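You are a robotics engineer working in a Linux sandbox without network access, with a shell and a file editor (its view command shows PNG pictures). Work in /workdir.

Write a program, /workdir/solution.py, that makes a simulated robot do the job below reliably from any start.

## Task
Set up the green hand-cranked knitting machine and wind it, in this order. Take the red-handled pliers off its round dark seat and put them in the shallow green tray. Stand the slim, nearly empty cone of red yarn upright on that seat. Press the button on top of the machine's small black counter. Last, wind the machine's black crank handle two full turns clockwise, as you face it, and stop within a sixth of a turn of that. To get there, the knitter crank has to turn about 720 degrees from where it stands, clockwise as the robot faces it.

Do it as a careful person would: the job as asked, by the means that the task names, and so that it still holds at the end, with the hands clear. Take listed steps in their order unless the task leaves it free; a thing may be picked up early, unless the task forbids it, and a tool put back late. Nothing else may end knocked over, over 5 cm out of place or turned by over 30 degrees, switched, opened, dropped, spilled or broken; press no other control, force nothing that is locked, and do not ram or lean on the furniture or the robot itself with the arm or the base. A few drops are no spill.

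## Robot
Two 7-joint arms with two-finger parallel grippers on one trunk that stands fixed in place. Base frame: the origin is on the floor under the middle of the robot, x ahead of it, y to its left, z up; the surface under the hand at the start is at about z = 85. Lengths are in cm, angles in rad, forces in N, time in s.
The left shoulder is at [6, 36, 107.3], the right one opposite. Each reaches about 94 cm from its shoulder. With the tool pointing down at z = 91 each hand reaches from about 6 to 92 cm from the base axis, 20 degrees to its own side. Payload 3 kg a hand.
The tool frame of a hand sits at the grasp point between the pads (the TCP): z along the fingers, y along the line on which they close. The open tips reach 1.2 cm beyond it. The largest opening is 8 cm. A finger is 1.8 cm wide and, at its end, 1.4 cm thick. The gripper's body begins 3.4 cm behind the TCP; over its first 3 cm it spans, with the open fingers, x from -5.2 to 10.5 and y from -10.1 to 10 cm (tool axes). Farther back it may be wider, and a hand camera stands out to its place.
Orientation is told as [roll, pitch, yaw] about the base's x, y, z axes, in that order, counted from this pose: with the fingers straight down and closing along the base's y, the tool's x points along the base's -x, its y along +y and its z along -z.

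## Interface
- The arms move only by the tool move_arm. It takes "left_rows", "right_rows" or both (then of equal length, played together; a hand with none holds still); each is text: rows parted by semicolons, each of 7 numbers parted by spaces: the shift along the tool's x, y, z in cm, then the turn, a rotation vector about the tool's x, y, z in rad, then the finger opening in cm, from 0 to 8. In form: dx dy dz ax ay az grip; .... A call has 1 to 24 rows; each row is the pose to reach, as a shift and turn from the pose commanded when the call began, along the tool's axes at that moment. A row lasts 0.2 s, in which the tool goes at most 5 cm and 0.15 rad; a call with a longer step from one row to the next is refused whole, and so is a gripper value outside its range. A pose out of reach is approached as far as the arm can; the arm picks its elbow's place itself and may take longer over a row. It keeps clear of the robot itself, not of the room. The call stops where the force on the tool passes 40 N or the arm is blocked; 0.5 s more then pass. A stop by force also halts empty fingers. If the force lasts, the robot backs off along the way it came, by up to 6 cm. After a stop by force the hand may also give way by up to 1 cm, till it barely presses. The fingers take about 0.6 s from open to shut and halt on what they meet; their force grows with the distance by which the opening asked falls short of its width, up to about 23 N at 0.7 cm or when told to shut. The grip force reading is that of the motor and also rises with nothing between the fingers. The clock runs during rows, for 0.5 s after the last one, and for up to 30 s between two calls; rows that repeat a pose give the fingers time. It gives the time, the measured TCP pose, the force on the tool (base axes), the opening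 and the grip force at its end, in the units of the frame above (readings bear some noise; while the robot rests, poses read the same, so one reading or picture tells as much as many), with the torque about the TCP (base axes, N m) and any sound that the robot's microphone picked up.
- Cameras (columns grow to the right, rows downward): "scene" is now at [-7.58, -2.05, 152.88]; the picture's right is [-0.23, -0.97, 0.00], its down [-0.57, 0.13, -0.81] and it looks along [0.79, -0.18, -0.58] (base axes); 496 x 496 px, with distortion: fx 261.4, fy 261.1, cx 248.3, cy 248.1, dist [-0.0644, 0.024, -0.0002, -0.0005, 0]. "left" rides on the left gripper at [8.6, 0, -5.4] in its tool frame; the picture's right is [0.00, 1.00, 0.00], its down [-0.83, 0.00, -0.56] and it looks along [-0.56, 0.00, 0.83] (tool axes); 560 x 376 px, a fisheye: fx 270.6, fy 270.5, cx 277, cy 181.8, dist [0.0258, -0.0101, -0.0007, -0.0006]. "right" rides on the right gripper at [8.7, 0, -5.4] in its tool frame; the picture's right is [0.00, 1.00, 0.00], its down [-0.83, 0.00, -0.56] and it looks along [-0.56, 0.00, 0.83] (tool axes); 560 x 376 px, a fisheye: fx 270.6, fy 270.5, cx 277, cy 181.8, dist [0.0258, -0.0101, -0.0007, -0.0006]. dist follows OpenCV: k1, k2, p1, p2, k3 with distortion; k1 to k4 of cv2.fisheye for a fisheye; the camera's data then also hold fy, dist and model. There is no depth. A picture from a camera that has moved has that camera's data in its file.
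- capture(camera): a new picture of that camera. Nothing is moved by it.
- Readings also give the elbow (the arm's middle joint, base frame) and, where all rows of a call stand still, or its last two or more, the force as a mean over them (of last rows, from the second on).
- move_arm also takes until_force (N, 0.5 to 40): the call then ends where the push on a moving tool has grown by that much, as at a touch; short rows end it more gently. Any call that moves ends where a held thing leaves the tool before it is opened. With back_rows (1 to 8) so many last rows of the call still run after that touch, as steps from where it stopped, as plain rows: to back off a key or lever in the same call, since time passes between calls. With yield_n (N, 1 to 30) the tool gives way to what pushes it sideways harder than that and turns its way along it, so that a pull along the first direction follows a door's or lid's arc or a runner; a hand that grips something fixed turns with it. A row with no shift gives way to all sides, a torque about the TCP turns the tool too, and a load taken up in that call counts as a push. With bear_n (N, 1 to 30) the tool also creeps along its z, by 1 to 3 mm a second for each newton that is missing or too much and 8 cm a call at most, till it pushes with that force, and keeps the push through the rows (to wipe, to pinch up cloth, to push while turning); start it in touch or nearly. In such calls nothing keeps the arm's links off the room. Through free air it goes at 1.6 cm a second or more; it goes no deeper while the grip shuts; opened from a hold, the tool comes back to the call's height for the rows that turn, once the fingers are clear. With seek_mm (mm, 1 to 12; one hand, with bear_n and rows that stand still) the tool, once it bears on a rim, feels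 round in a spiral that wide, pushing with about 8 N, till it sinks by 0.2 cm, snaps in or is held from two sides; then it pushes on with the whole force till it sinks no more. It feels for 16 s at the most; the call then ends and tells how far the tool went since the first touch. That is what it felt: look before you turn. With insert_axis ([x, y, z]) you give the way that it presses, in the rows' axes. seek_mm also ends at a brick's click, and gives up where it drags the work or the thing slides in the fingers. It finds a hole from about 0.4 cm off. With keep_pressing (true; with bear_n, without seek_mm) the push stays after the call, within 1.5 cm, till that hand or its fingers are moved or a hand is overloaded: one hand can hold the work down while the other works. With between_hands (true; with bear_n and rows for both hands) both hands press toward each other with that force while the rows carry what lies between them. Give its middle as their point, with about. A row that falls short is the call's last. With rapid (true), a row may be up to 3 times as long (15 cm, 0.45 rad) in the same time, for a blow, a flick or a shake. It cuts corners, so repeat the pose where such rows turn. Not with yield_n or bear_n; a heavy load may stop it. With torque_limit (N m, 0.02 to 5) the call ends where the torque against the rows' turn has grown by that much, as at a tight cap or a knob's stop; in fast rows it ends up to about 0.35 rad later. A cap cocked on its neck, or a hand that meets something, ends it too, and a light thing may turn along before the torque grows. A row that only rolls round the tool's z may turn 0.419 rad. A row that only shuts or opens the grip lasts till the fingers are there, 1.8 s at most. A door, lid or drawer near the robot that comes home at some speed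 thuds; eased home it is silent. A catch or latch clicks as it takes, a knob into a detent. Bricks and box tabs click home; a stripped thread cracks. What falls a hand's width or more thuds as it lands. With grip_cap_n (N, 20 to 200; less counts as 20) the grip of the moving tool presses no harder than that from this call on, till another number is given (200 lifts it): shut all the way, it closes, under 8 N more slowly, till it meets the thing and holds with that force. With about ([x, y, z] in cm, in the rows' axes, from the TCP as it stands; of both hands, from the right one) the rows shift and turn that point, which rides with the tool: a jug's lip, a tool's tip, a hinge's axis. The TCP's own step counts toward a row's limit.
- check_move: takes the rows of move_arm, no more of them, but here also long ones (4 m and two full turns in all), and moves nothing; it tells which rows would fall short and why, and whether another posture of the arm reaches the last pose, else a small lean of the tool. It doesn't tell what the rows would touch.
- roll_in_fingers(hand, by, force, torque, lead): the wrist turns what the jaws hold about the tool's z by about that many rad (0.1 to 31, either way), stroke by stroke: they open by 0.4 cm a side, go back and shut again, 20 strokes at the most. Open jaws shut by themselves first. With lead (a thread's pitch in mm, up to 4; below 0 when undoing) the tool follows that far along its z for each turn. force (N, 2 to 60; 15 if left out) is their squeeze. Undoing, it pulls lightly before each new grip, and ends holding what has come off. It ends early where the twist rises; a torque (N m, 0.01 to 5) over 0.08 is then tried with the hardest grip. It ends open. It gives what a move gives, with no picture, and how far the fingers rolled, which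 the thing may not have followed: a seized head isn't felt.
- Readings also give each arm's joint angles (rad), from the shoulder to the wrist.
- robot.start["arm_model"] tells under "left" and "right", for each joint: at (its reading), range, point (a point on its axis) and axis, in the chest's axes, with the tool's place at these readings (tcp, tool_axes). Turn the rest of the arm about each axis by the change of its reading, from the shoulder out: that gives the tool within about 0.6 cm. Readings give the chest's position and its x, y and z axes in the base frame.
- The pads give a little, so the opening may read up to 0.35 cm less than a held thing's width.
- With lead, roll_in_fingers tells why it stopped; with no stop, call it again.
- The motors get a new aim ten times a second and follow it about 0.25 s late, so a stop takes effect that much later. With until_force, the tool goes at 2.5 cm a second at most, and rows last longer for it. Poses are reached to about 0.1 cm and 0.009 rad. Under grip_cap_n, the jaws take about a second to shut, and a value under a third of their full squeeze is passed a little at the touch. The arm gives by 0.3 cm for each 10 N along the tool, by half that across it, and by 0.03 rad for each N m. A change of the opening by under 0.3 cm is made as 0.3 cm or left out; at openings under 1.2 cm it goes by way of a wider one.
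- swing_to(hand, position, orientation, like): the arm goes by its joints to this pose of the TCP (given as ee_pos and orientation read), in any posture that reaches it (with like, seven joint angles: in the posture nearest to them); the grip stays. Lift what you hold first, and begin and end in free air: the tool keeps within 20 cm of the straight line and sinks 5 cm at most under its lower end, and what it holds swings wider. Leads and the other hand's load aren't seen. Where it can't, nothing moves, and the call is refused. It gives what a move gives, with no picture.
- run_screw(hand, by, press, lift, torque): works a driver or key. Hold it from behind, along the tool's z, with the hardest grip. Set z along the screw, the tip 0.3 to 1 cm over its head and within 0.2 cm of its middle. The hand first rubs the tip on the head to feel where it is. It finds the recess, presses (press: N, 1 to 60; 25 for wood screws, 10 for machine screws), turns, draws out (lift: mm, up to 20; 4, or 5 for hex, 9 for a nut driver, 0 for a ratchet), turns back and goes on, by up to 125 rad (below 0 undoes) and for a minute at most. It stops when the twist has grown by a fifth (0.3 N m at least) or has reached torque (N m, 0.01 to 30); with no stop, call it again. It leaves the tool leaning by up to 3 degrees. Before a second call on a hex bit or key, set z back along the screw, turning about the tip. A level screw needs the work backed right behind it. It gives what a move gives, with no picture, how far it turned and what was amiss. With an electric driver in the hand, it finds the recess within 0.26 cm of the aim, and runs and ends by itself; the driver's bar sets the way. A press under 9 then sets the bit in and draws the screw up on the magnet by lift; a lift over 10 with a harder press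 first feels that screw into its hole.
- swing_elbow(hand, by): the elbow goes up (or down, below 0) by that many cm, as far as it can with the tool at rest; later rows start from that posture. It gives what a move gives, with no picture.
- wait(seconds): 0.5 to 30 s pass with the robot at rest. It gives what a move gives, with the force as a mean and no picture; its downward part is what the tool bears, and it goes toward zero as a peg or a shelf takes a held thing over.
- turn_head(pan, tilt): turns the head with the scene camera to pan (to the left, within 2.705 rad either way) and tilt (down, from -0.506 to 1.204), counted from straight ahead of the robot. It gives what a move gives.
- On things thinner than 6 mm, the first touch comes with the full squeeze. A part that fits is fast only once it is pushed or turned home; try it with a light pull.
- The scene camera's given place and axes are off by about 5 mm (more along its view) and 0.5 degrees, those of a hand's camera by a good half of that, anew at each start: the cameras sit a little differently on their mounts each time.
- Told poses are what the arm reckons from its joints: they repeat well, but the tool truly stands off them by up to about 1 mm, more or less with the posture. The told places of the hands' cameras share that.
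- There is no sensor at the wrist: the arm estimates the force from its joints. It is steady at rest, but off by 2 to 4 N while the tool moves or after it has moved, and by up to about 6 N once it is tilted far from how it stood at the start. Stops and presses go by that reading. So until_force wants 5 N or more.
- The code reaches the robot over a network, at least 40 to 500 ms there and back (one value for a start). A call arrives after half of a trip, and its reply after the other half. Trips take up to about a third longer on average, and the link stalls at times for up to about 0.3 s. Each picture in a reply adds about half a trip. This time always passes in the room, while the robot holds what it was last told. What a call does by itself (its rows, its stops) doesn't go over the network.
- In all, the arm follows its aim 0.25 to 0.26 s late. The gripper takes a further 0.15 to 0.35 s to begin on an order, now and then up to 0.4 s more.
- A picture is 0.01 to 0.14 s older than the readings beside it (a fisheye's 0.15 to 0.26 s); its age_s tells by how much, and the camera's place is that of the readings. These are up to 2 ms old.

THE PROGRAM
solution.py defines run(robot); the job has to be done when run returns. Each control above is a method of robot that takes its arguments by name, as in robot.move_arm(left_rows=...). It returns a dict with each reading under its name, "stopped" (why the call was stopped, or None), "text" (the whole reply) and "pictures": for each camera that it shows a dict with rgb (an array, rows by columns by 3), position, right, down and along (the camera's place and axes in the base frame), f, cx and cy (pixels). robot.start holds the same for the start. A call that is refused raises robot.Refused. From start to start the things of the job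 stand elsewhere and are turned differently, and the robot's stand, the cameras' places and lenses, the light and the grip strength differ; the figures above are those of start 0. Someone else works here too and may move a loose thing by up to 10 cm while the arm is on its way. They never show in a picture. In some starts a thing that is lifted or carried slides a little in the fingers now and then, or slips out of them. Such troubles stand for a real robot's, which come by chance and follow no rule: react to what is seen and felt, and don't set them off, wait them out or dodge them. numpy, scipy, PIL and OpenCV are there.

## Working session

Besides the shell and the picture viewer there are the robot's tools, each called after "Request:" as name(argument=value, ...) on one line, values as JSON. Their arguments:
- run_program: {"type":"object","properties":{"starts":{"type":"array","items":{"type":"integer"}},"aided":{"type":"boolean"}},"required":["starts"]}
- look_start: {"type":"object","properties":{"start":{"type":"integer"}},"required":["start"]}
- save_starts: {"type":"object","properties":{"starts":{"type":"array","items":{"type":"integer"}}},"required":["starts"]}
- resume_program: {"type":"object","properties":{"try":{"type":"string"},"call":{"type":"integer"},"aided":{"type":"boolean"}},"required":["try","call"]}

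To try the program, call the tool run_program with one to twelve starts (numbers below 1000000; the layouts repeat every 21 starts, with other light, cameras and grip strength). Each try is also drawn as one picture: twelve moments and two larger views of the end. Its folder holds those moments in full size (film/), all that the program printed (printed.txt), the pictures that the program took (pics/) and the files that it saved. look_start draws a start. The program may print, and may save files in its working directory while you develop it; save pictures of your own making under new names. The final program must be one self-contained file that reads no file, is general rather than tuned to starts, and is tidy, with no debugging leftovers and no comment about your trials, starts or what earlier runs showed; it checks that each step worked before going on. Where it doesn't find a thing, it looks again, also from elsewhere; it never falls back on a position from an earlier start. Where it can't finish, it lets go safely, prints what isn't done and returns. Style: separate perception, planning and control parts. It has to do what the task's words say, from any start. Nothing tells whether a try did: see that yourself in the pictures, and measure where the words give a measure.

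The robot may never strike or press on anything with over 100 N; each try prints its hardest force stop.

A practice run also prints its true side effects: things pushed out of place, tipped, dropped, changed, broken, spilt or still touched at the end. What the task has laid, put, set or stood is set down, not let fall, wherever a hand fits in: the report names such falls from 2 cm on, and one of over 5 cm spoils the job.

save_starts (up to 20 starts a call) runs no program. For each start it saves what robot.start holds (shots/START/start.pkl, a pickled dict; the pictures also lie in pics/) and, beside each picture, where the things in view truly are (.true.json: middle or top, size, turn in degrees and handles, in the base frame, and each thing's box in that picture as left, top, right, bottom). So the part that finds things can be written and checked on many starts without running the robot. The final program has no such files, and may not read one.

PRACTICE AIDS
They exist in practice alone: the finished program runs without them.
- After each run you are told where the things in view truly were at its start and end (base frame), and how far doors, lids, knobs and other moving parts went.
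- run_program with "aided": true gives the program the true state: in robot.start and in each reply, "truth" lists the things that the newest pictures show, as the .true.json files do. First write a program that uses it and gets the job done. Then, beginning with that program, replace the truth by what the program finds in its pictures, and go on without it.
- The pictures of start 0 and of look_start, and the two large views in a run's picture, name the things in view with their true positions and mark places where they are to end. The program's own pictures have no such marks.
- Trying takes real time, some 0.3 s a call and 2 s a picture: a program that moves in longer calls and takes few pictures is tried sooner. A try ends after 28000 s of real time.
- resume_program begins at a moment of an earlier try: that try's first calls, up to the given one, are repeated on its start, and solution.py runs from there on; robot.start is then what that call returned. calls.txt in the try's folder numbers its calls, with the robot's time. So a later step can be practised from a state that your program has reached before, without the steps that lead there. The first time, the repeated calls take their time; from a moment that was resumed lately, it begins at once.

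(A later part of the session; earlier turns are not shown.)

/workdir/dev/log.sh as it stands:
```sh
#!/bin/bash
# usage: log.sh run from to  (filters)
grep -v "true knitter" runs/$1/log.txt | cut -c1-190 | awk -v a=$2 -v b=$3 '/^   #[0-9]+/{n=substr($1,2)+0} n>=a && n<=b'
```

```bash
cd /workdir && cat src/e_job.py
```

```text
# =============================================================================
# The job
# =============================================================================

class Lookout:
    """Keeps the scene up to date, and moves head and hands to where they can see."""
    HEAD_AIMS = ((0.0, 0.72), (0.5, 0.72), (-0.5, 0.72), (0.0, 0.5), (0.0, 0.95))
    # Places in the machine's axes from which the hands' cameras cover the bench.
    SEARCH_SPOTS = ((-5, 0, 2), (-32, 22, 0), (-32, -8, 0), (-32, -38, 0), (0, 24, 0))

    def __init__(self, body, mover, scene):
        self.body, self.mover, self.scene = body, mover, scene

    def spot(self, name, view):
        """Look for the tray, cone or pliers in a picture; note its pose and tell whether it was seen."""
        scene = self.scene
        if name == "tray":
            pose = scene.tray and find_tray(view, scene.tray) or find_tray(view)
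        elif name == "cone":
            pose = find_cone(view, scene.machine)
        else:
            pose = find_pliers(view, scene.machine, scene.tray, scene.cone, scene.pliers)
        if pose:
            setattr(scene, name, pose)
        return pose is not None

    def overviews(self):
        for pan, tilt in self.HEAD_AIMS:
            yield self.body.look_round(pan, tilt)

    def close_views(self, point, count=3, distance=28):
        """Pictures of a point by the hands' cameras, each from another place."""
        options = [(cost, hand, posture) for hand in HANDS
                   for cost, posture in self.mover.planner(hand).viewpoints(point, distance)]
        visited = []
        for _, hand, posture in sorted(options, key=lambda option: option[0]):
            eye = self.body.arms[hand].tool(posture)(CAMERA_PLACE)
            if len(visited) < count and all(np.linalg.norm(eye - place) > 8 for place in visited):
                visited.append(eye)
                if self.mover.go(hand, posture):
                    yield self.body.look(hand)

    def survey(self):
        """Find everything that the job needs, first from the head, then the machine from close by."""
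        scene = self.scene
        for view in self.overviews():
            scene.machine = scene.machine or find_machine(view)
            if scene.winder is None:
                scene.winder = find_winder(view)
            if scene.machine and all([getattr(scene, name) or self.spot(name, view) for name in ("cone", "tray")]):
                scene.crank = find_crank(view, scene.machine) or 0.0
                if scene.winder is not None:
                    break
        if scene.machine is None:
            raise Unfinished("the knitting machine is not to be seen")
        self.search("tray")
        for view in self.close_views(scene.machine((-3, -3, 2)), 4):
            if self.refine_machine(view):
                self.spot("pliers", view)
                break
        else:
            raise Unfinished("the machine's seat cannot be made out from close by")
        for name in ("pliers", "cone"):
            if getattr(scene, name) is None:
                self.search(name)

    def refine_machine(self, view):
        scene = self.scene
        machine = refine_machine(view, scene.machine, cone_cover(scene.cone) + pliers_cover(scene.pliers))
        scene.machine = machine or scene.machine
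        return machine is not None

    def tray_unmoved(self, view):
        """Whether a picture, even of a part of the tray only, agrees with its noted pose."""
        noted = self.scene.tray
        tray = find_tray(view, noted)
        return tray is not None and tray.distance(noted) < 2.0 and tray.angle(noted) < 0.12

    def inspect(self, name, point, count=2, distance=28):
        return any(self.spot(name, view) for view in self.close_views(point, count, distance))

    def search(self, name):
        """Find a thing: where it was last, then from the head, then all over the bench."""
        last = getattr(self.scene, name)
        if last and self.inspect(name, last.p + 2 * Z):
            return
        if all([self.mover.park(hand) for hand in HANDS]):
            for view in self.overviews():
                if self.spot(name, view) and self.inspect(name, getattr(self.scene, name).p + 2 * Z):
                    return
        if not any(self.inspect(name, self.scene.machine(spot), 1, 36) for spot in self.SEARCH_SPOTS):
            raise Unfinished(f"the {name} cannot be found")

    def crank(self, view, near):
        """Note the crank's angle, in the turn that is nearest to a given one; tell whether it was seen."""
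        angle = find_crank(view, self.scene.machine)
        if angle is not None:
            self.scene.crank = near + wrap(angle - near)
        return angle is not None


class Job:
    """The steps of the job. Each one checks its outcome, tries again, and raises Unfinished at last."""
    ATTEMPTS = 8
    WINDING = 4 * np.pi

    def __init__(self, robot):
        self.scene, self.body = Scene(), Body(robot)
        self.mover = Mover(self.body, self.scene)
        self.lookout = Lookout(self.body, self.mover, self.scene)

    def steps(self):
        return [("look over the bench", self.prepare),
                ("put the pliers in the tray", lambda: self.bring(PLIERS)),
                ("stand the cone on the seat", lambda: self.bring(CONE)),
                ("press the counter's button", self.press_button),
                ("wind the crank two turns", self.wind),
                ("check that everything is still in place", self.check)]

    def prepare(self):
        self.mover.fold_arms()
        self.lookout.survey()

    # ---- pliers and cone

    def bring(self, cargo):
        """Put a thing in its place, and see that it is there."""
        lookout = self.lookout
        for attempt in range(self.ATTEMPTS):
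            hand, landed = self.handle(cargo, attempt)
            view = hand and self.body.look(hand)
            if not (view and lookout.spot(cargo.name, view)) or landed != cargo.arrived(self.scene):
                if cargo is PLIERS and self.scene.pliers.distance(self.scene.tray) < 15:
                    lookout.search("tray")
                lookout.search(cargo.name)
            elif landed and cargo is PLIERS and not lookout.tray_unmoved(view):
                lookout.search("tray")
            if cargo.arrived(self.scene):
                return
        raise Unfinished(f"the {cargo.name} could not be put in place")

    def handle(self, cargo, attempt):
        """Carry a thing to its place, or else draw it within reach.

        Gives the hand that went to it, and whether the thing was set down as planned.
        """
        body, slide, landed = self.body, None, False
        if plan := self.mover.best_plan(lambda planner: planner.transfer(cargo), attempt):
            hand, posture, grip = plan
        elif cargo is PLIERS and (plan := self.mover.best_plan(Planner.drag, attempt)):
            hand, posture, grip, slide = plan
        else:
            return None, False
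        body.set_fingers(hand, OPEN)
        if not self.mover.go(hand, posture):
            return None, False
        if self.grasp(hand, cargo, grip):
            if slide:
                body.follow(hand, [body.tool(hand) * pose for pose in slide])
            elif self.holds(hand, cargo) and not (landed := self.carry(hand, cargo, grip)):
                self.put_down(hand, cargo, grip)
            setattr(self.scene, cargo.name, self.resting_under(hand, cargo, grip))
        self.let_go(hand, cargo)
        return hand, landed

    def grasp(self, hand, cargo, grip):
        """Come at a thing in stages, looking at each, and shut the fingers; False if it is not as planned."""
        body = self.body
        tool = getattr(self.scene, cargo.name) * grip
        for stage in range(len(cargo.halts)):
            body.reach(hand, cargo.stations(tool)[stage])
            if not self.lookout.spot(cargo.name, body.look(hand)):
                return False
            expected, tool = tool, getattr(self.scene, cargo.name) * grip
            if tool.distance(expected) > 2.0 or tool.angle(expected) > 0.2:
                return False
        body.reach(hand, tool, 0.5, until_force=7)
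        if body.tool(hand).distance(tool) > 0.6:
            return False
        body.set_fingers(hand, 0.0)
        return body.gap(hand) > 1.0

    def holds(self, hand, cargo):
        return cargo.widths[0] < self.body.gap(hand) < cargo.widths[1]

    def carry(self, hand, cargo, grip):
        """Take what the hand holds to its place and set it down; tells whether it got there."""
        body, rim_landings = self.body, 0
        for attempt in range(5):
            planner = self.mover.planner(hand, attempt)
            legs = planner.delivery(cargo, grip, body.tool(hand))
            if legs is None:
                if not self.hoist(hand, cargo, grip, planner):
                    return False
                continue
            up, across, down = legs
            if not (body.follow(hand, up) and body.follow(hand, across) and self.holds(hand, cargo)):
                return False
            if cargo is CONE or self.lookout.tray_unmoved(body.look(hand)):
                body.lower(hand, down[-1])
                if cargo is CONE or body.tool(hand).p[2] < down[-1].p[2] + 0.9:
                    return True
                rim_landings += 1
            if rim_landings > 1 or not self.holds(hand, cargo):
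                return False
            self.sight_tray(hand)
        return False

    def sight_tray(self, hand):
        """Find the tray anew from higher up, with the pliers in hand."""
        for height in (17, 25):
            self.mover.rise(hand, BENCH_Z + height - self.body.tool(hand).p[2])
            if self.lookout.spot("tray", self.body.look(hand)):
                return
        any(self.lookout.spot("tray", view) for view in self.lookout.overviews())

    def hoist(self, hand, cargo, grip, planner):
        """Swing a thing to over its place, where the arm cannot go there on a level path."""
        landings = planner.landings(cargo, grip, self.body.tool(hand))
        if not landings:
            return False
        self.mover.rise(hand, 10)
        return self.mover.travel(hand, landings[0][2], cargo.held(grip), (cargo.name,)) and self.holds(hand, cargo)

    def resting_under(self, hand, cargo, grip):
        """The pose that the thing in hand has once it is lowered straight onto what is under it."""
        pose = self.body.tool(hand) * grip.inverse()
        spheres = carried(cargo.spheres, pose.p, pose.R)
        level = surface_under(pose.p, self.scene.machine, self.scene.tray)
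        return pose.moved((level - (spheres[:, 2] - spheres[:, 3]).min()) * Z)

    def put_down(self, hand, cargo, grip):
        """Set down on the spot what the hand may still hold."""
        if self.body.gap(hand) > 1.0:
            self.body.lower(hand, self.resting_under(hand, cargo, grip) * grip)

    def let_go(self, hand, cargo):
        body = self.body
        if body.opening[hand] < OPEN:
            body.set_fingers(hand, cargo.release)
        way_out = cargo.approach(body.tool(hand))[-2::-1]
        if self.mover.planner(hand).room(cargo.name).clearance(along(way_out, HAND_SPHERES)).min() > 0:
            body.follow(hand, way_out)
        else:
            self.mover.rise(hand, 10)
        body.set_fingers(hand, OPEN)

    # ---- button

    def press_button(self):
        body, planned = self.body, self.scene.machine(BUTTON)
        for attempt in range(4):
            plan = self.mover.best_plan(lambda planner: planner.press(planned), attempt)
            if plan is None:
                continue
            hand, posture, tool = plan
            body.set_fingers(hand, OPEN)
            if not self.mover.go(hand, posture):
                continue
            body.reach(hand, tool.moved(9 * Z))
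            button = find_button(body.look(hand), self.scene.machine)
            if button is not None:
                tool = tool.moved((button - planned) / 2)
            body.set_fingers(hand, 0.0)
            body.reach(hand, tool.moved(0.6 * Z), 1.5, until_force=8)
            clicked = body.push_down(hand, 1.8, 30)
            body.reach(hand, tool.moved(9 * Z))
            if clicked:
                return
        raise Unfinished("the button did not click")

    # ---- crank

    def wind(self):
        body, scene, goal = self.body, self.scene, None
        for attempt in range(self.ATTEMPTS):
            remaining = self.WINDING if goal is None else goal - scene.crank
            for span in remaining / np.array([1, 2, 4]):
                if plan := self.mover.best_plan(lambda planner: planner.winding(scene.crank, span), attempt):
                    break
            else:
                continue
            hand, posture, fork = plan
            body.set_fingers(hand, Fork.GAP)
            if not self.mover.go(hand, posture):
                continue
            expected = scene.crank
            body.reach(hand, fork.waiting(expected))
            if not self.lookout.crank(body.look(hand), expected):
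                continue
            if goal is None:
                goal = scene.crank + self.WINDING
            if abs(scene.crank - expected) < 0.3:
                self.turn_crank(hand, fork, goal if span == remaining else scene.crank + span)
            if goal - scene.crank < 0.35:
                return
        raise Unfinished("the crank could not be wound all the way")

    def turn_crank(self, hand, fork, stop):
        """Wind toward an angle, stroke by stroke, for as long as the handle is seen to come along."""
        body, scene = self.body, self.scene
        if body.follow(hand, fork.entry(scene.crank), until_force=8):
            for start, end in fork.strokes(scene.crank, stop):
                if body.follow(hand, fork.reset(body.tool(hand), start, end)):
                    body.follow(hand, fork.stroke(start, end))
                scene.crank = (start + end) / 2
                if not self.lookout.crank(body.look(hand), scene.crank) or abs(scene.crank - end) > 0.3:
                    break
        body.follow(hand, fork.exit(body.tool(hand)))
        self.lookout.crank(body.look(hand), scene.crank)

    # ---- the end

    def check(self):
        """Look the bench over once more, and put back what has left its place."""
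        for cargo in (PLIERS, CONE):
            self.clear_hands()
            put = getattr(self.scene, cargo.name)
            view = self.body.look_round(bearing(put.p), 0.72)
            if self.lookout.spot(cargo.name, view) and getattr(self.scene, cargo.name).distance(put) > 4:
                self.lookout.search(cargo.name)
                if not cargo.arrived(self.scene):
                    self.bring(cargo)

    def clear_hands(self):
        for hand in HANDS:
            self.mover.park(hand)


def run(robot):
    job = Job(robot)
    steps = job.steps()
    for number, (_, step) in enumerate(steps):
        try:
            step()
        except (Unfinished, robot.Refused) as reason:
            print(f"Stopped: {reason}. Not done: " + "; ".join(name for name, _ in steps[number:]) + ".")
            break
    if job.scene.machine is not None:
        job.clear_hands()
```

```bash
cd /workdir && sed -n 290,336p src/c_plan.py; ls runs | tail -15; cat dev/lib.py
```

```text
        return bearing(point - self.arm.shoulder)

    def self_clearance(self, q):
        """Gap between the wrist or hand and the robot's own arm base, upper arm and head post."""
        links = self.arm.links(q)
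        ends = carried(np.array([(0, 0, -4, 11), (0, 0, -22, 10)]), *links[-1])
        base = np.hypot(*np.moveaxis(ends[..., :2] - self.arm.shoulder[:2], -1, 0))
        base = np.hypot(base, np.maximum(ends[..., 2] - self.arm.shoulder[2], 0)) - 12
        upper = np.linalg.norm(ends[..., :3] - (links[2][0] + 16 * links[2][1][..., 2])[..., None, :], axis=-1) - 9
        limbs = self.arm.spheres(q, HAND_SPHERES[-12:])
        post = np.hypot(limbs[..., 0] + 8, limbs[..., 1]) - limbs[..., 3] - 10
        return np.minimum((np.minimum(base, upper) - ends[..., 3]).min(-1), post.min(-1))

    def best_start(self, room, path, starts=None):
        """Cost and posture in which to begin a path so that the arm can follow it freely, or None."""
        if starts is None:
            starts = self.arm.postures(path[0])
            if not len(starts) or not len(self.arm.postures(path[-1])):
                return None
            starts = starts[room.clearance(self.arm.spheres(starts)) > 2]
            starts = starts[np.argsort(self.posture_cost(starts))[:60]]
            starts = starts[::max(1, len(starts) // 20)]
        if not len(starts):
            return None
        trail, good = self.arm.follow(starts, path)
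        if not good.any():
            return None
        trail = trail[::-2][::-1, good]
        gap = np.minimum(room.clearance(self.arm.spheres(trail)), self.self_clearance(trail) + 2).min(0)
        cost = (self.posture_cost(starts[good]) + 0.3 * np.maximum(7 - gap, 0)
                + 4 * np.maximum(0.4 - self.arm.slack(trail).min(0), 0) + self.variety * self.random.random())
        cost[gap < 2] = np.inf
        return (cost.min(), starts[good][cost.argmin()]) if np.isfinite(cost.min()) else None

    def can_follow(self, path, *without):
        """Whether the arm gets along a path from its present posture."""
        return self.best_start(self.room(*without), path, self.posture[None]) is not None

    def posture_cost(self, q):
        """Low for postures near the present one with the elbow up."""
        elbow = self.arm.links(q)[3][0][..., 2] - self.arm.shoulder[2]
        return (0.25 * np.abs(q - self.posture) @ JOINT_COST + 0.03 * np.maximum(15 - elbow, 0)
                + 0.3 * np.maximum(np.abs(q[..., [0, 2, 4]]) - 1.3, 0).sum(-1))

    def hand_fits(self, room, path, gap, body=0.3, fingers=0.05):
        return (room.clearance(along(path, HAND_SPHERES)).min() > body
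                and room.clearance(along(path, finger_spheres(gap))).min() > fingers)
008_start3
008_start4
008_start7
009_start16
009_start18
009_start19
009_start21
009_start23
009_start26
009_start27
009_start29
009_start3
009_start30
009_start31
009_start32
import glob,pickle,json,sys,time
import numpy as np
np.set_printoptions(precision=2,suppress=True,linewidth=200)
for _f in sorted(glob.glob('/workdir/src/*.py')): exec(compile(open(_f).read(),_f,'exec'))
def load(s):
    d=pickle.load(open(f'/workdir/shots/{s}/start.pkl','rb')); T={}
    for c in ['scene','left','right']:
        for t in json.load(open(f'/workdir/shots/{s}/pics/000_{c}.true.json'))['things']:
            T[t['name']+('_top' if 'top' in t else '')]=t
    return d,T
def tool_of(d,h): return Pose(d[h+'_ee_pos'],Rotation.from_euler('xyz',d[h+'_orientation']).as_matrix()@FINGERS_DOWN)
def views(d): return {c:View(p,None if c=='scene' else tool_of(d,c)) for c,p in d['pictures'].items()}
def true_poses(T):
    m=Pose([*T['knitter supply seat_top']['top'][:2],85]); t=T['passed sample tray_top']; tray=Pose.flat(*t['top'][:2],85,np.radians(t['yaw']))
    c=Pose([*T['nearly empty cone']['centre'][:2],85]); p=T['pliers']; pl=Pose.flat(*p['centre'],np.radians(p['yaw']))*Pose([0,.75,0])
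    return m,tray,c,pl
def picview(f,gap=8.0):
    p=json.load(open(f.replace('.png','.json'))); p['rgb']=cv2.imread(f)[:,:,::-1].copy(); v=View(p)
    if v.fisheye:
        Rc=axes_from(np.array([-.563,0,.8265]),Y); R=v.camera.R@Rc.T; v.tool=Pose(v.camera.p-R@[8.6,0,-5.4],R); v.gap=gap
    return v
def overlay(w,parts):
    im=w.rgb[:,:,::-1].copy(); im[~w.seen]//=2; L=w.paint(parts); e=(L!=np.roll(L,1,0))|(L!=np.roll(L,1,1)); im[e]=(0,255,255); return cv2.resize(im,(330,330))
def setup(s):
    d,T=load(s); m,tray,c,pl=true_poses(T); pl.p[2]=87.9
    sc=Scene(m,tray,c,pl,m((-13,50.5,0)),0.0); arms={h:Arm(h,d['arm_model'][h],d['chest position']) for h in HANDS}
    P={h:Planner(arms[h],PARKED.copy(),sc,arms[o].spheres(PARKED,HAND_SPHERES)) for h,o in (HANDS,HANDS[::-1])}
    return sc,P
def desc(t): return f'tilt {np.degrees(np.arccos(-t.R[2,2])):.0f} hd {np.degrees(bearing(t.R[:,2])):.0f} side {np.degrees(np.arcsin(t.R[2,1])):.0f}'
```

```bash
cd /workdir && dev/log.sh 009_start3 14 200
```

```text
   #14 swing_to l n=1 t=30.4 p=[92.33, 34.58, 99.03] o=[-0.077, 0.819, 2.267] F=[0.5, 2.2, 0.0] gap=7.99/0.0 q=[-0.24  0.94  0.33  1.09  0.58  0.66  1.8 ] d=0.04
   #15 move_arm l n=1 t=31.3 p=[92.43, 34.49, 98.9] o=[-0.077, 0.819, 2.267] F=[0.1, 2.1, -0.1] gap=7.99/0.1
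   #16 capture left
spot pliers [95.81 25.29 87.9 ] yaw 89 up 1.00
   #17 move_arm l n=4 t=33.0 p=[94.44, 32.66, 92.27] o=[-0.075, 0.817, 2.258] F=[-0.2, 1.9, 1.1] gap=7.99/0.1
   #18 capture left
spot pliers [95.81 25.29 87.9 ] yaw 89 up 1.00
   #19 move_arm l n=8 t=35.5 p=[95.45, 31.46, 88.95] o=[-0.077, 0.815, 2.269] F=[0.0, 2.0, 1.0] gap=7.99/0.1
   #20 move_arm l n=2 t=37.6 p=[95.47, 31.49, 88.97] o=[-0.073, 0.82, 2.271] F=[1.0, 1.5, 2.9] gap=2.41/28.1
grasp left pliers  -> True (0.1s)
   #21 move_arm l n=7 t=39.6 p=[88.52, 31.76, 88.97] o=[-0.078, 0.82, 2.614] F=[0.4, 0.3, 1.2] gap=2.41/27.8
   #22 move_arm l n=2 t=41.1 p=[88.53, 31.79, 88.89] o=[-0.079, 0.82, 2.613] F=[0.3, 1.4, 0.7] gap=6.2/0.1
   #23 move_arm l n=6 t=42.9 p=[84.44, 33.62, 99.05] o=[-0.079, 0.82, 2.615] F=[0.9, 2.4, 0.7] gap=6.2/0.0
   #24 move_arm l n=2 t=44.4 p=[84.45, 33.62, 99.03] o=[-0.079, 0.82, 2.615] F=[0.7, 2.4, 0.7] gap=7.99/0.1
let_go left pliers -> None (0.0s)
   #25 capture left
      true pliers [95.6, 29.5, 87.9] 156.0 1
spot pliers [95.06 28.84 87.9 ] yaw 155 up 1.00
best_plan  1 -> ('left', array([-0.32,  1.  ,  0.63,  1.04, -0.41,  0.74, -3.41]), [], 3) (0.3s)
   #26 swing_to l n=1 t=49.5 p=[89.13, 26.73, 100.57] o=[-0.066, -0.719, -0.559] F=[-0.7, 2.0, 0.6] gap=7.99/0.1 q=[-0.28  0.81  0.5   1.35  0.18  0.46 -0.75] d=0.02
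   #27 swing_to l n=1 t=53.9 p=[91.84, 30.32, 99.81] o=[0.004, 0.525, 2.712] F=[0.3, 2.2, 0.0] gap=7.99/0.1 q=[-0.33  1.01  0.65  1.03 -0.43  0.75 -3.4 ] d=0.03
   #28 move_arm l n=1 t=54.7 p=[91.88, 30.37, 99.93] o=[-0.005, 0.522, 2.709] F=[0.6, 2.3, -0.2] gap=7.99/0.1
   #29 capture left
spot pliers [95.06 28.83 87.9 ] yaw 155 up 1.00
   #30 move_arm l n=4 t=56.4 p=[93.6, 29.44, 92.35] o=[-0.005, 0.522, 2.709] F=[-0.3, 1.7, 0.1] gap=7.99/0.1
   #31 capture left
spot pliers [95.02 29.02 87.9 ] yaw 155 up 1.00
   #32 move_arm l n=8 t=59.0 p=[94.51, 29.19, 88.69] o=[0.005, 0.526, 2.705] F=[1.0, 1.2, 0.2] gap=7.99/0.2
   #33 move_arm l n=2 t=61.1 p=[94.51, 29.19, 88.69] o=[0.005, 0.526, 2.705] F=[1.3, 1.1, 0.2] gap=4.79/27.7
grasp left pliers  -> True (0.1s)
   #34 move_arm l n=4 t=62.6 p=[94.5, 29.24, 93.63] o=[0.005, 0.524, 2.705] F=[-0.3, 1.4, -1.3] gap=4.79/27.5
   #35 move_arm l n=15 t=65.5 p=[78.96, 43.19, 93.67] o=[0.005, 0.525, 3.021] F=[0.2, 1.3, -0.7] gap=0.0/22.2 STOP stopped in row 11 (left hand): the held thing left the tool; the commanded 
carry left pliers  -> False (0.0s)
put_down left pliers  -> None (0.0s)
   #36 move_arm l n=2 t=67.2 p=[78.98, 43.19, 93.64] o=[0.005, 0.525, 3.019] F=[0.4, 1.3, -1.0] gap=6.2/0.1
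   #37 move_arm l n=6 t=69.0 p=[75.95, 43.61, 104.79] o=[0.005, 0.525, 3.021] F=[1.6, 2.4, -0.6] gap=6.2/0.0
   #38 move_arm l n=2 t=70.2 p=[75.95, 43.57, 104.83] o=[0.005, 0.525, 3.021] F=[1.3, 1.9, 0.2] gap=7.99/0.1
let_go left pliers -> None (0.0s)
   #39 capture left
      true pliers [82.1, 41.3, 85.8] -178.0 1
      true passed sample tray [72.8, 49.9, 86.7] -175.0 0
spot pliers [81.96 40.47 85.8 ] yaw -179 up 1.00
best_plan  2 -> None (0.3s)
best_plan  2 -> None (10.0s)
   #40 swing_to l n=1 t=84.4 p=[73.34, 45.66, 103.39] o=[0.127, -0.054, -1.546] F=[0.8, 2.3, -0.5] gap=7.99/0.0 q=[-0.75  0.46  0.69  1.69 -0.27  0.98 -1.53] d=0.03
   #41 swing_to l n=1 t=87.6 p=[67.82, 47.99, 104.71] o=[-0.002, 0.272, 0.194] F=[0.6, 0.9, -0.1] gap=7.99/0.0 q=[-0.71  0.54  0.67  1.46 -0.29  1.53  0.18] d=0.04
   #42 capture left
spot tray [72.81 49.88 85.  ] yaw 5 up 1.00
search tray -> None (0.3s)
   #43 swing_to l n=1 t=90.1 p=[77.52, 53.71, 106.6] o=[0.578, 0.276, -1.094] F=[0.7, 1.3, -2.2] gap=7.99/0.0 q=[-0.75  0.47  0.67  1.69 -1.02  0.79 -0.74] d=0.01
   #44 swing_to l n=1 t=92.2 p=[75.52, 40.1, 105.17] o=[-0.004, 0.923, -3.086] F=[0.9, 1.0, -1.0] gap=7.99/0.1 q=[-0.76  0.4   0.61  1.9  -1.75  0.04 -1.65] d=0.03
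   #45 capture left
spot pliers [81.98 40.41 85.8 ] yaw -178 up 1.00
search pliers -> None (0.4s)
best_plan  3 -> ('left', array([-0.59,  0.8 ,  0.71,  1.31, -0.39,  1.09,  0.13]), [], 3) (0.4s)
   #46 swing_to l n=1 t=95.2 p=[83.08, 46.53, 105.19] o=[0.679, 0.136, -1.283] F=[0.7, 1.0, -1.3] gap=7.99/0.0 q=[-0.64  0.58  0.61  1.61 -1.04  0.55 -0.77] d=0.05
   #47 swing_to l n=1 t=97.2 p=[81.08, 41.3, 99.01] o=[-0.138, -0.106, 0.046] F=[-0.3, 0.3, -0.9] gap=7.99/0.0 q=[-0.56  0.78  0.67  1.32 -0.35  1.08  0.12] d=0.05
   #48 move_arm l n=1 t=98.1 p=[81.07, 41.32, 99.09] o=[-0.145, -0.098, 0.045] F=[-0.2, -0.1, -0.9] gap=7.99/0.1
   #49 capture left
spot pliers [82.4  40.58 85.8 ] yaw -179 up 1.00
   #50 move_arm l n=5 t=100.2 p=[81.94, 40.9, 91.19] o=[-0.136, -0.103, 0.035] F=[1.0, 1.9, 1.3] gap=7.99/0.1
   #51 capture left
spot pliers [82.43 40.59 85.8 ] yaw -178 up 1.00
   #52 move_arm l n=9 t=102.1 p=[81.9, 40.93, 90.24] o=[-0.136, -0.106, 0.037] F=[0.9, 1.6, 1.4] gap=7.99/0.1 STOP stopped in row 4 (left hand): the force on the tool changed by as much as w
grasp left pliers  -> False (0.3s)
   #53 move_arm l n=6 t=103.9 p=[81.2, 41.78, 102.21] o=[-0.138, -0.107, 0.038] F=[0.1, 0.8, 0.6] gap=7.99/0.1
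let_go left pliers -> None (0.0s)
   #54 capture left
spot pliers [82.37 40.58 85.8 ] yaw -178 up 1.00
best_plan  4 -> None (0.3s)
best_plan  4 -> None (6.3s)
   #55 swing_to l n=1 t=112.4 p=[67.6, 48.8, 104.77] o=[-0.002, 0.267, 0.201] F=[0.0, 0.4, 0.2] gap=7.99/0.1 q=[-0.76  0.55  0.72  1.46 -0.31  1.53  0.19] d=0.02
   #56 capture left
spot tray [72.81 49.97 85.  ] yaw 5 up 1.00
search tray -> None (0.3s)
   #57 swing_to l n=1 t=114.7 p=[74.92, 38.86, 106.07] o=[-0.462, 0.424, 1.078] F=[-0.9, 1.9, 0.7] gap=7.99/0.1 q=[-0.75  0.47  0.69  1.68  0.38  0.96  0.84] d=0.03
   #58 swing_to l n=1 t=116.5 p=[76.86, 43.9, 105.09] o=[0.0, 0.921, 2.606] F=[0.0, 2.2, 0.3] gap=7.99/0.1 q=[-0.76  0.39  0.68  1.91  1.06  0.38  1.5 ] d=0.03
   #59 capture left
spot pliers [82.04 40.61 85.8 ] yaw -179 up 1.00
search pliers -> None (0.4s)
best_plan  5 -> None (0.3s)
best_plan  5 -> None (6.3s)
   #60 swing_to l n=1 t=125.2 p=[66.82, 52.5, 104.33] o=[0.006, 0.925, 2.749] F=[-0.7, 2.2, 0.4] gap=7.99/0.1 q=[-1.08  0.16  0.79  2.17  1.35  0.47  1.26] d=0.07
   #61 capture left
spot tray [72.67 49.92 85.  ] yaw 5 up 1.00
search tray -> None (0.3s)
   #62 swing_to l n=1 t=127.0 p=[76.5, 43.93, 105.11] o=[0.002, 0.918, 2.604] F=[0.0, 2.7, 0.7] gap=7.99/0.0 q=[-0.82  0.4   0.75  1.92  1.02  0.36  1.52] d=0.01
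   #63 capture left
spot pliers [82.06 40.48 85.8 ] yaw -178 up 1.00
search pliers -> None (0.4s)
best_plan  6 -> None (0.3s)
best_plan  6 -> None (5.5s)
   #64 swing_to l n=1 t=135.7 p=[66.68, 52.42, 104.37] o=[0.007, 0.92, 2.747] F=[-0.3, 2.9, 1.4] gap=7.99/0.0 q=[-1.21  0.17  0.93  2.18  1.32  0.44  1.28] d=0.03
   #65 capture left
spot tray [72.67 49.97 85.  ] yaw 5 up 1.00
search tray -> None (0.3s)
   #66 swing_to l n=1 t=137.5 p=[76.64, 43.76, 105.14] o=[0.0, 0.918, 2.597] F=[0.0, 2.2, 0.1] gap=7.99/0.0 q=[-0.89  0.43  0.83  1.93  0.95  0.34  1.55] d=0.05
   #67 capture left
spot pliers [81.99 40.38 85.8 ] yaw -178 up 1.00
search pliers -> None (0.4s)
best_plan  7 -> None (0.3s)
best_plan  7 -> None (5.7s)
   #68 swing_to l n=1 t=145.7 p=[66.74, 52.42, 104.35] o=[-0.002, 0.92, 2.747] F=[0.4, 2.1, 0.2] gap=7.99/0.1 q=[-1.19  0.17  0.91  2.18  1.33  0.44  1.28] d=0.01
   #69 capture left
spot tray [72.62 49.97 85.  ] yaw 5 up 1.00
search tray -> None (0.3s)
   #70 swing_to l n=1 t=148.3 p=[76.41, 43.8, 105.08] o=[0.0, 0.921, 2.602] F=[0.1, 1.8, 0.5] gap=7.99/0.1 q=[-0.91  0.43  0.85  1.94  0.96  0.33  1.55] d=0.04
   #71 capture left
spot pliers [82.04 40.55 85.8 ] yaw -179 up 1.00
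search pliers -> None (0.4s)
Stopped: the pliers could not be put in place. Not done: put the pliers in the tray; stand the cone on the seat; press the counter's button; wind the crank two turns; check that everything i
   #72 swing_to l n=1 t=151.4 p=[61.83, 47.07, 115.92] o=[-0.405, 0.143, 1.269] F=[0.2, 3.0, -0.2] gap=7.99/0.0 q=[-0.7  -0.13  0.41  2.07  0.48  0.98  0.78] d=0.02
   #73 swing_to l n=1 t=153.4 p=[33.73, 52.95, 127.04] o=[0.0, -0.001, 0.548] F=[0.4, 0.7, -1.0] gap=7.99/0.0 q=[-0.54 -0.7  -0.01  2.2  -0.01  1.64  0.01] d=0.01
```

```bash
cd /workdir && ls runs/009_start3 runs/009_start3/pics | head -60; cat runs/009_start3/printed.txt | head -20
```

```text
runs/009_start3:
calls.txt
film
film.png
log.txt
pics
printed.txt
solution.py

runs/009_start3/pics:
000_left.json
000_left.png
000_right.json
000_right.png
000_scene.json
000_scene.png
008_scene.json
008_scene.png
012_left.json
012_left.png
016_left.json
016_left.png
020_left.json
020_left.png
022_left.json
022_left.png
031_left.json
031_left.png
037_left.json
037_left.png
039_left.json
039_left.png
049_left.json
049_left.png
053_left.json
053_left.png
057_left.json
057_left.png
062_left.json
062_left.png
064_left.json
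064_left.png
068_left.json
068_left.png
071_left.json
071_left.png
074_left.json
074_left.png
077_left.json
077_left.png
079_left.json
079_left.png
082_left.json
082_left.png
084_left.json
084_left.png
087_left.json
087_left.png
089_left.json
089_left.png
grasp left pliers  -> True | grasp left pliers  -> True | #35 STOP stopped in row 11 (left hand): the held thing left the tool; the commanded pose is now the measured one
carry left pliers  -> False | put_down left pliers   | search pliers  | grasp left pliers  -> False | search pliers  | search pliers  | search pliers  | search pliers  | Stopped: the pliers could not be put in place. Not done: put the pliers in the tray; stand the cone on the seat; press the counter's button; wind the crank two turns; check that everything is still in
```

```bash
cd /workdir && cat dev/tile.py; P=runs/009_start3/pics; python dev/tile.py /tmp/a.png 2 1.2 $P/049_left.png $P/057_left.png $P/062_left.png $P/064_left.png
```

```text
import sys,cv2,numpy as np
o,cols,sc=sys.argv[1],int(sys.argv[2]),float(sys.argv[3]); ims=[]
for f in sys.argv[4:]:
    im=cv2.resize(cv2.imread(f),None,fx=sc,fy=sc,interpolation=cv2.INTER_CUBIC if sc>1 else cv2.INTER_AREA); cv2.putText(im,f.split('/')[-1][:-4],(4,14),0,0.5,(0,255,255),1); ims.append(im)
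H=max(i.shape[0] for i in ims);W=max(i.shape[1] for i in ims)
ims=[np.pad(i,((0,H-i.shape[0]),(0,W-i.shape[1]),(0,0))) for i in ims]
while len(ims)%cols: ims.append(ims[0]*0)
cv2.imwrite(o,np.vstack([np.hstack(ims[i:i+cols]) for i in range(0,len(ims),cols)]))
```

View /tmp/a.png

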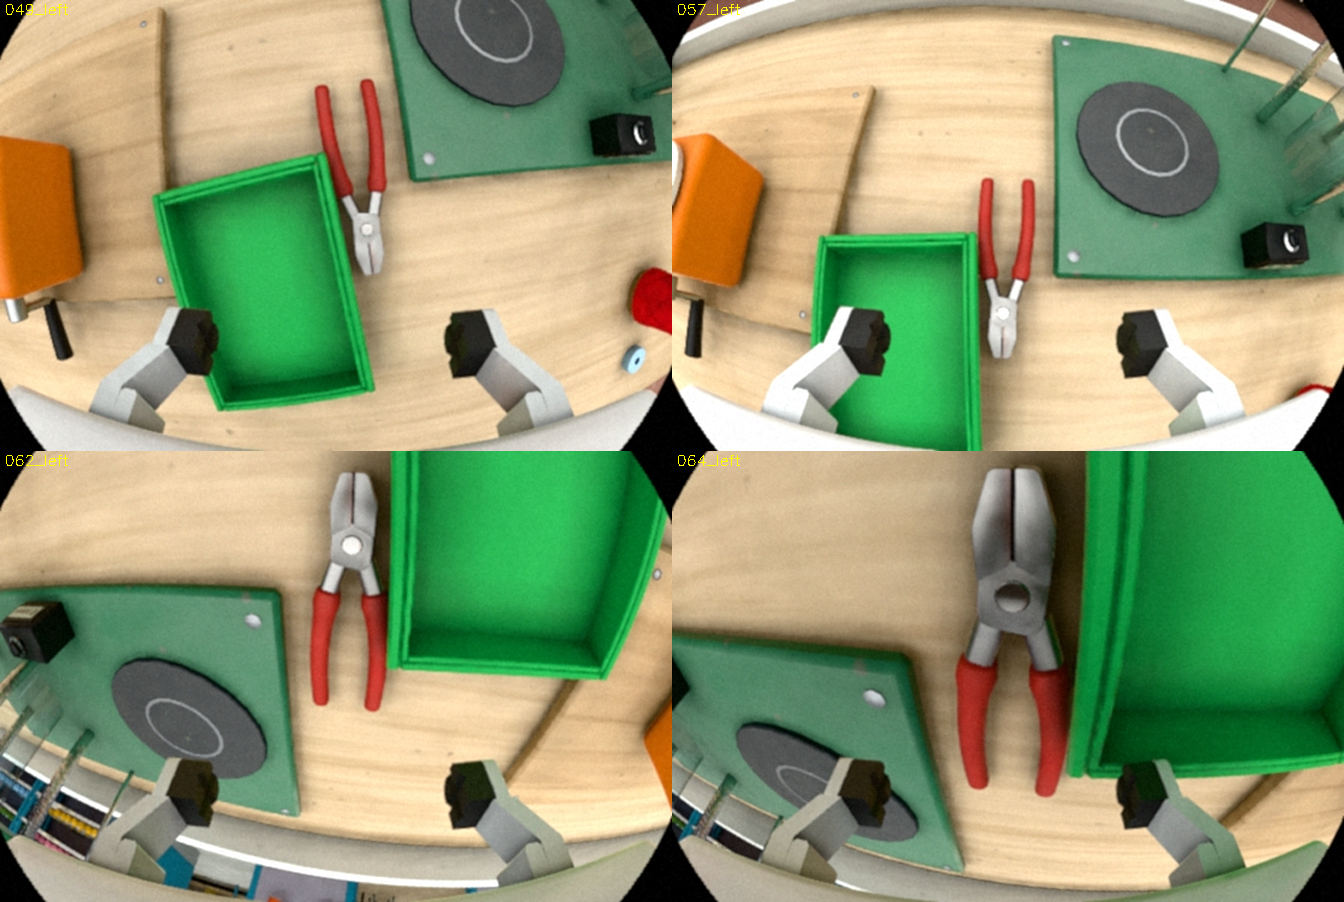

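```bash
cd /workdir && dev/log.sh 009_start31 12 48
```

```text
   #12 swing_to l n=1 t=21.6 p=[81.5, 5.54, 101.34] o=[0.433, 0.27, -2.48] F=[0.3, -1.9, -0.1] gap=8.0/0.1 q=[ 0.37  0.67  0.02  1.41 -0.02  0.55 -2.15] d=0.04
   #13 swing_to l n=1 t=23.7 p=[80.35, 6.22, 100.84] o=[0.073, -0.101, -1.588] F=[0.3, -0.1, 1.3] gap=8.0/0.0 q=[ 0.41  0.9  -0.09  0.88  0.15  1.26 -1.26] d=0.07
   #14 move_arm l n=1 t=24.7 p=[80.27, 6.12, 100.87] o=[0.068, -0.108, -1.595] F=[-0.2, -0.9, 1.2] gap=8.0/0.1
   #15 capture left
spot pliers [81.1   4.79 87.9 ] yaw 90 up 1.00
   #16 move_arm l n=5 t=26.7 p=[80.9, 5.3, 92.89] o=[0.068, -0.108, -1.587] F=[1.5, -0.5, 1.2] gap=8.0/0.1
   #17 capture left
spot pliers [81.06  4.84 87.9 ] yaw 90 up 1.00
   #18 move_arm l n=8 t=29.4 p=[81.05, 5.14, 88.87] o=[0.068, -0.097, -1.578] F=[2.7, -0.8, 1.7] gap=8.0/0.1
   #19 move_arm l n=2 t=31.6 p=[81.04, 5.13, 88.88] o=[0.068, -0.097, -1.578] F=[3.0, -1.1, 1.3] gap=4.86/42.9
grasp left pliers  -> True (0.2s)
   #20 move_arm l n=4 t=33.5 p=[81.06, 5.19, 94.02] o=[0.071, -0.1, -1.578] F=[1.6, -0.1, 0.7] gap=1.12/0.2 STOP stopped in row 4 (left hand): the held thing left the tool; the commanded pos
carry left pliers  -> False (0.1s)
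   #21 move_arm l n=5 t=35.9 p=[81.08, 5.22, 89.84] o=[0.073, -0.1, -1.578] F=[2.1, 0.9, 3.5] gap=0.0/33.8
   #22 move_arm l n=13 t=37.3 p=[81.09, 5.23, 89.85] o=[0.072, -0.098, -1.578] F=[3.1, 0.4, 1.6] gap=0.0/33.8 STOP stopped in row 3 (left hand): the force on the tool changed by as much as w
put_down left pliers  -> None (0.0s)
   #23 move_arm l n=2 t=39.1 p=[81.12, 5.24, 90.09] o=[0.073, -0.1, -1.578] F=[5.3, -0.5, 3.5] gap=6.18/0.1
   #24 move_arm l n=6 t=41.1 p=[80.65, 5.77, 101.74] o=[0.073, -0.1, -1.578] F=[0.8, 0.4, -0.8] gap=6.21/0.1
   #25 move_arm l n=2 t=42.6 p=[80.66, 5.77, 101.76] o=[0.073, -0.1, -1.578] F=[0.9, 0.6, -0.7] gap=8.0/0.1
let_go left pliers -> None (0.0s)
   #26 capture left
      true pliers [79.0, 5.5, 87.9] 104.0 1
spot pliers None
   #27 swing_to l n=1 t=45.5 p=[81.97, 5.23, 103.71] o=[0.461, 0.243, -2.489] F=[2.5, 1.8, -0.6] gap=8.0/0.1 q=[ 0.42  0.67 -0.06  1.36  0.13  0.6  -2.25] d=0.03
   #28 swing_to l n=1 t=47.7 p=[75.14, 7.41, 107.3] o=[0.0, 0.92, 2.751] F=[1.0, -2.4, -2.1] gap=8.0/0.0 q=[ 0.38  0.39 -0.    1.95 -0.09 -0.11 -3.06] d=0.18
   #29 capture left
spot pliers None
   #30 swing_to l n=1 t=50.6 p=[68.3, 1.44, 99.99] o=[-0.059, 0.651, 2.92] F=[0.5, -2.5, -0.6] gap=8.0/0.0 q=[ 0.25  0.4   0.26  1.9  -0.96  0.36 -2.06] d=0.01
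   #31 swing_to l n=1 t=52.8 p=[70.83, 2.79, 105.1] o=[-0.002, 1.171, -2.932] F=[1.0, -0.4, 0.5] gap=8.0/0.0 q=[ 0.17  0.41  0.46  1.85 -1.8   0.84 -1.06] d=0.05
   #32 capture left
spot pliers [77.53  5.36 87.9 ] yaw 97 up 1.00
search pliers -> None (0.5s)
best_plan  1 -> ('left', array([-0.05,  1.13,  1.1 ,  0.84, -0.94,  1.55, -0.77]), [], 3) (1.2s)
   #33 swing_to l n=1 t=56.2 p=[83.39, 25.02, 111.2] o=[0.484, 0.97, -1.812] F=[0.5, 1.4, 1.8] gap=8.0/0.3 q=[-0.04  0.55  0.42  1.46 -1.41  1.06 -1.08] d=0.05
   #34 swing_to l n=1 t=58.1 p=[77.45, 5.5, 100.49] o=[0.0, -0.002, -1.443] F=[2.4, 1.0, 2.0] gap=8.0/0.1 q=[-0.04  1.1   1.03  0.86 -0.88  1.52 -0.77] d=0.07
   #35 move_arm l n=1 t=59.0 p=[77.56, 5.63, 100.51] o=[0.002, 0.0, -1.454] F=[1.3, -0.5, 1.0] gap=8.0/0.1
   #36 capture left
spot pliers None
grasp left pliers  -> False (0.2s)
   #37 move_arm l n=6 t=61.3 p=[77.44, 5.67, 107.4] o=[0.002, 0.0, -1.454] F=[2.3, -0.8, 0.5] gap=8.0/0.0
rise left 10 -> None (0.0s)
let_go left pliers -> None (0.0s)
   #38 capture left
spot pliers None
   #39 swing_to l n=1 t=64.1 p=[85.28, 12.75, 103.38] o=[0.331, 0.419, -1.937] F=[0.6, 0.9, 0.7] gap=8.0/0.0 q=[ 0.09  0.84  0.45  1.07 -0.85  1.05 -1.31] d=0.02
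   #40 swing_to l n=1 t=65.8 p=[82.04, 8.72, 106.43] o=[0.309, 0.756, -2.658] F=[1.8, -1.5, -1.6] gap=8.0/0.1 q=[ 0.12  0.59  0.28  1.51 -1.02  0.48 -1.69] d=0.01
   #41 swing_to l n=1 t=67.5 p=[71.61, 7.96, 107.25] o=[-0.004, 0.92, 2.73] F=[3.0, -1.6, -1.6] gap=8.0/0.0 q=[ 0.11  0.33  0.16  1.94 -1.18 -0.08 -2.09] d=0.03
   #42 capture left
spot pliers None
   #43 swing_to l n=1 t=70.6 p=[73.85, 5.46, 100.45] o=[0.504, 0.171, -1.868] F=[3.2, -1.4, 1.2] gap=8.0/0.0 q=[-0.14  0.59  0.69  1.69 -0.98  0.67 -0.84] d=0.04
   #44 swing_to l n=1 t=73.2 p=[68.77, 9.15, 105.79] o=[0.0, 0.018, -0.403] F=[0.6, -1.0, 2.7] gap=8.0/0.0 q=[-0.46  0.89  1.31  1.43 -0.85  1.48  0.44] d=0.01
   #45 capture left
spot pliers [77.88  5.32 87.9 ] yaw 95 up 1.00
search pliers -> None (0.6s)
best_plan  2 -> ('left', array([-0.18,  1.18,  1.27,  0.96, -1.01,  1.49, -0.77]), [], 3) (1.0s)
   #46 swing_to l n=1 t=77.3 p=[77.82, 6.14, 100.51] o=[0.001, -0.105, -1.484] F=[1.3, -1.6, 2.5] gap=8.0/0.1 q=[-0.18  1.17  1.23  0.96 -0.98  1.47 -0.78] d=0.04
   #47 move_arm l n=1 t=78.3 p=[77.74, 6.31, 100.58] o=[0.003, -0.105, -1.471] F=[1.4, -1.3, 1.7] gap=8.0/0.0
   #48 capture left
spot pliers None
grasp left pliers  -> False (0.3s)
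```

```bash
cd /workdir && dev/log.sh 009_start32 12 50
```

```text
   #12 capture left
refine_machine  -> (True, '[86.26 24.79 85.  ] yaw 1 up 1.00') (0.0s)
spot pliers [86.2  24.76 87.9 ] yaw 90 up 1.00
best_plan  0 -> ('left', array([ 0.09,  0.85,  0.09,  0.97, -0.1 ,  1.19,  1.75]), [], 3) (0.6s)
   #13 swing_to l n=1 t=20.1 p=[85.27, 25.01, 101.13] o=[-0.138, 0.002, 1.576] F=[-0.3, 0.4, 1.6] gap=7.99/0.1 q=[ 0.09  0.86  0.1   0.96 -0.1   1.19  1.75] d=0.00
   #14 move_arm l n=1 t=21.1 p=[85.25, 24.94, 101.12] o=[-0.138, 0.002, 1.576] F=[-0.3, 0.3, 1.6] gap=7.99/0.1
   #15 capture left
spot pliers [86.2  25.13 87.9 ] yaw 90 up 1.00
   #16 move_arm l n=4 t=22.9 p=[85.87, 25.38, 93.16] o=[-0.138, -0.007, 1.567] F=[-0.3, 0.6, -0.7] gap=7.99/0.1
   #17 capture left
spot pliers [86.18 25.21 87.9 ] yaw 89 up 1.00
   #18 move_arm l n=8 t=25.6 p=[86.14, 25.39, 89.24] o=[-0.147, 0.002, 1.559] F=[-0.6, 0.6, 1.4] gap=7.99/0.1
   #19 move_arm l n=2 t=27.8 p=[86.15, 25.39, 89.23] o=[-0.148, 0.002, 1.559] F=[-0.8, 0.8, 1.6] gap=4.73/20.9
grasp left pliers  -> True (0.1s)
   #20 move_arm l n=4 t=29.4 p=[86.11, 25.39, 94.11] o=[-0.147, 0.0, 1.559] F=[0.2, 1.3, -1.3] gap=4.73/21.3
   #21 move_arm l n=24 t=34.5 p=[56.19, 49.35, 94.33] o=[-0.138, 0.005, 0.728] F=[0.3, 0.9, 0.4] gap=1.94/0.1 STOP stopped in row 22 (left hand): the held thing left the tool; the commanded 
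carry left pliers  -> False (0.1s)
   #22 move_arm l n=7 t=36.9 p=[56.2, 49.3, 90.97] o=[-0.138, 0.007, 0.728] F=[0.1, 1.3, 1.5] gap=0.0/15.7 STOP stopped in row 5 (left hand): the force on the tool changed by as much as was 
   #23 move_arm l n=24 t=38.3 p=[56.2, 49.3, 90.97] o=[-0.138, 0.005, 0.728] F=[0.1, 1.5, 1.4] gap=0.0/15.8 STOP stopped in row 3 (left hand): the force on the tool changed by as much as was
put_down left pliers  -> None (0.0s)
   #24 move_arm l n=2 t=40.0 p=[56.21, 49.28, 91.19] o=[-0.135, 0.003, 0.728] F=[-0.2, -0.1, 6.8] gap=6.12/0.0
   #25 move_arm l n=6 t=41.9 p=[55.64, 50.0, 102.85] o=[-0.138, 0.004, 0.726] F=[0.1, -0.1, 0.1] gap=6.17/0.0
   #26 move_arm l n=2 t=43.2 p=[55.65, 50.0, 102.84] o=[-0.138, 0.004, 0.726] F=[0.1, -0.1, 0.3] gap=7.97/0.1
let_go left pliers -> None (0.0s)
   #27 capture left
      true pliers [59.3, 49.3, 86.2] 58.0 26
      true passed sample tray [41.9, 46.4, 86.7] 4.0 0
spot pliers None
   #28 swing_to l n=1 t=45.8 p=[42.69, 44.76, 105.56] o=[0.003, 0.513, 0.234] F=[0.4, 1.7, -1.5] gap=7.97/0.0 q=[-0.58 -0.18  0.33  2.26  0.04  1.57 -0.04] d=0.03
   #29 capture left
spot tray [41.83 45.94 85.  ] yaw 4 up 1.00
search tray -> None (0.2s)
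   #30 swing_to l n=1 t=48.1 p=[55.36, 48.86, 106.24] o=[0.003, 0.524, 0.257] F=[0.8, 1.7, -2.3] gap=7.97/0.0 q=[-0.65  0.25  0.44  1.75 -0.08  1.69  0.07] d=0.01
   #31 capture left
spot pliers None
   #32 swing_to l n=1 t=50.5 p=[51.03, 50.91, 105.5] o=[0.0, 0.271, -0.345] F=[0.9, 0.8, -0.2] gap=7.97/0.0 q=[-0.91 -0.09  0.63  2.17 -0.11  1.27 -0.58] d=0.05
   #33 capture left
spot pliers [58.06 50.87 87.47] yaw 36 up 0.97
search pliers -> None (0.8s)
best_plan  1 -> ('left', array([-1.  ,  0.29,  0.74,  1.94, -0.12,  1.2 ,  0.43]), [], 3) (1.1s)
   #34 swing_to l n=1 t=54.5 p=[59.37, 51.89, 99.82] o=[0.002, 0.227, 0.639] F=[1.0, 0.7, -0.4] gap=7.97/0.1 q=[-0.99  0.29  0.73  1.94 -0.12  1.2   0.43] d=0.01
   #35 move_arm l n=1 t=55.4 p=[59.47, 51.87, 99.95] o=[0.002, 0.225, 0.637] F=[1.4, 1.0, -0.6] gap=7.97/0.1
   #36 capture left
spot pliers None
grasp left pliers  -> False (0.3s)
   #37 move_arm l n=6 t=57.9 p=[60.5, 52.67, 111.75] o=[0.002, 0.225, 0.637] F=[1.0, 0.5, -2.0] gap=7.97/0.1
let_go left pliers -> None (0.0s)
   #38 capture left
spot pliers None
   #39 swing_to l n=1 t=60.1 p=[57.31, 50.6, 108.03] o=[0.0, 0.515, 0.279] F=[1.6, 0.2, 0.4] gap=7.97/0.0 q=[-0.79  0.34  0.59  1.61 -0.14  1.76  0.12] d=0.05
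   #40 capture left
spot pliers None
   #41 swing_to l n=1 t=62.8 p=[52.95, 52.62, 107.2] o=[0.004, 0.271, -0.323] F=[0.9, 0.8, -0.1] gap=7.97/0.2 q=[-1.51 -0.06  1.21  2.06 -0.11  1.32 -0.59] d=0.03
   #42 capture left
spot pliers None
   #43 swing_to l n=1 t=65.5 p=[44.81, 54.13, 117.01] o=[0.211, 0.218, 0.194] F=[1.5, 1.1, -0.7] gap=7.97/0.1 q=[-0.98 -0.37  0.56  2.13 -0.07  1.48 -0.28] d=0.05
   #44 swing_to l n=1 t=67.3 p=[33.69, 53.0, 127.06] o=[-0.002, -0.005, 0.546] F=[0.1, 1.0, -0.6] gap=7.97/0.0 q=[-0.53 -0.7  -0.01  2.2  -0.01  1.64  0.  ] d=0.02
   #45 turn_head l n=1 t=68.5 p=[33.73, 53.01, 127.04] o=[0.0, -0.003, 0.546] F=[0.0, 1.1, -0.7] gap=7.97/0.0
   #46 capture scene
spot pliers None
   #47 turn_head l n=1 t=70.6 p=[33.73, 53.01, 127.04] o=[0.0, -0.003, 0.546] F=[-0.1, 1.1, -0.7] gap=7.97/0.0
   #48 capture scene
spot pliers None
   #49 turn_head l n=1 t=73.1 p=[33.73, 53.01, 127.04] o=[0.0, -0.003, 0.546] F=[0.0, 1.1, -0.7] gap=7.97/0.0
   #50 capture scene
spot pliers None
```

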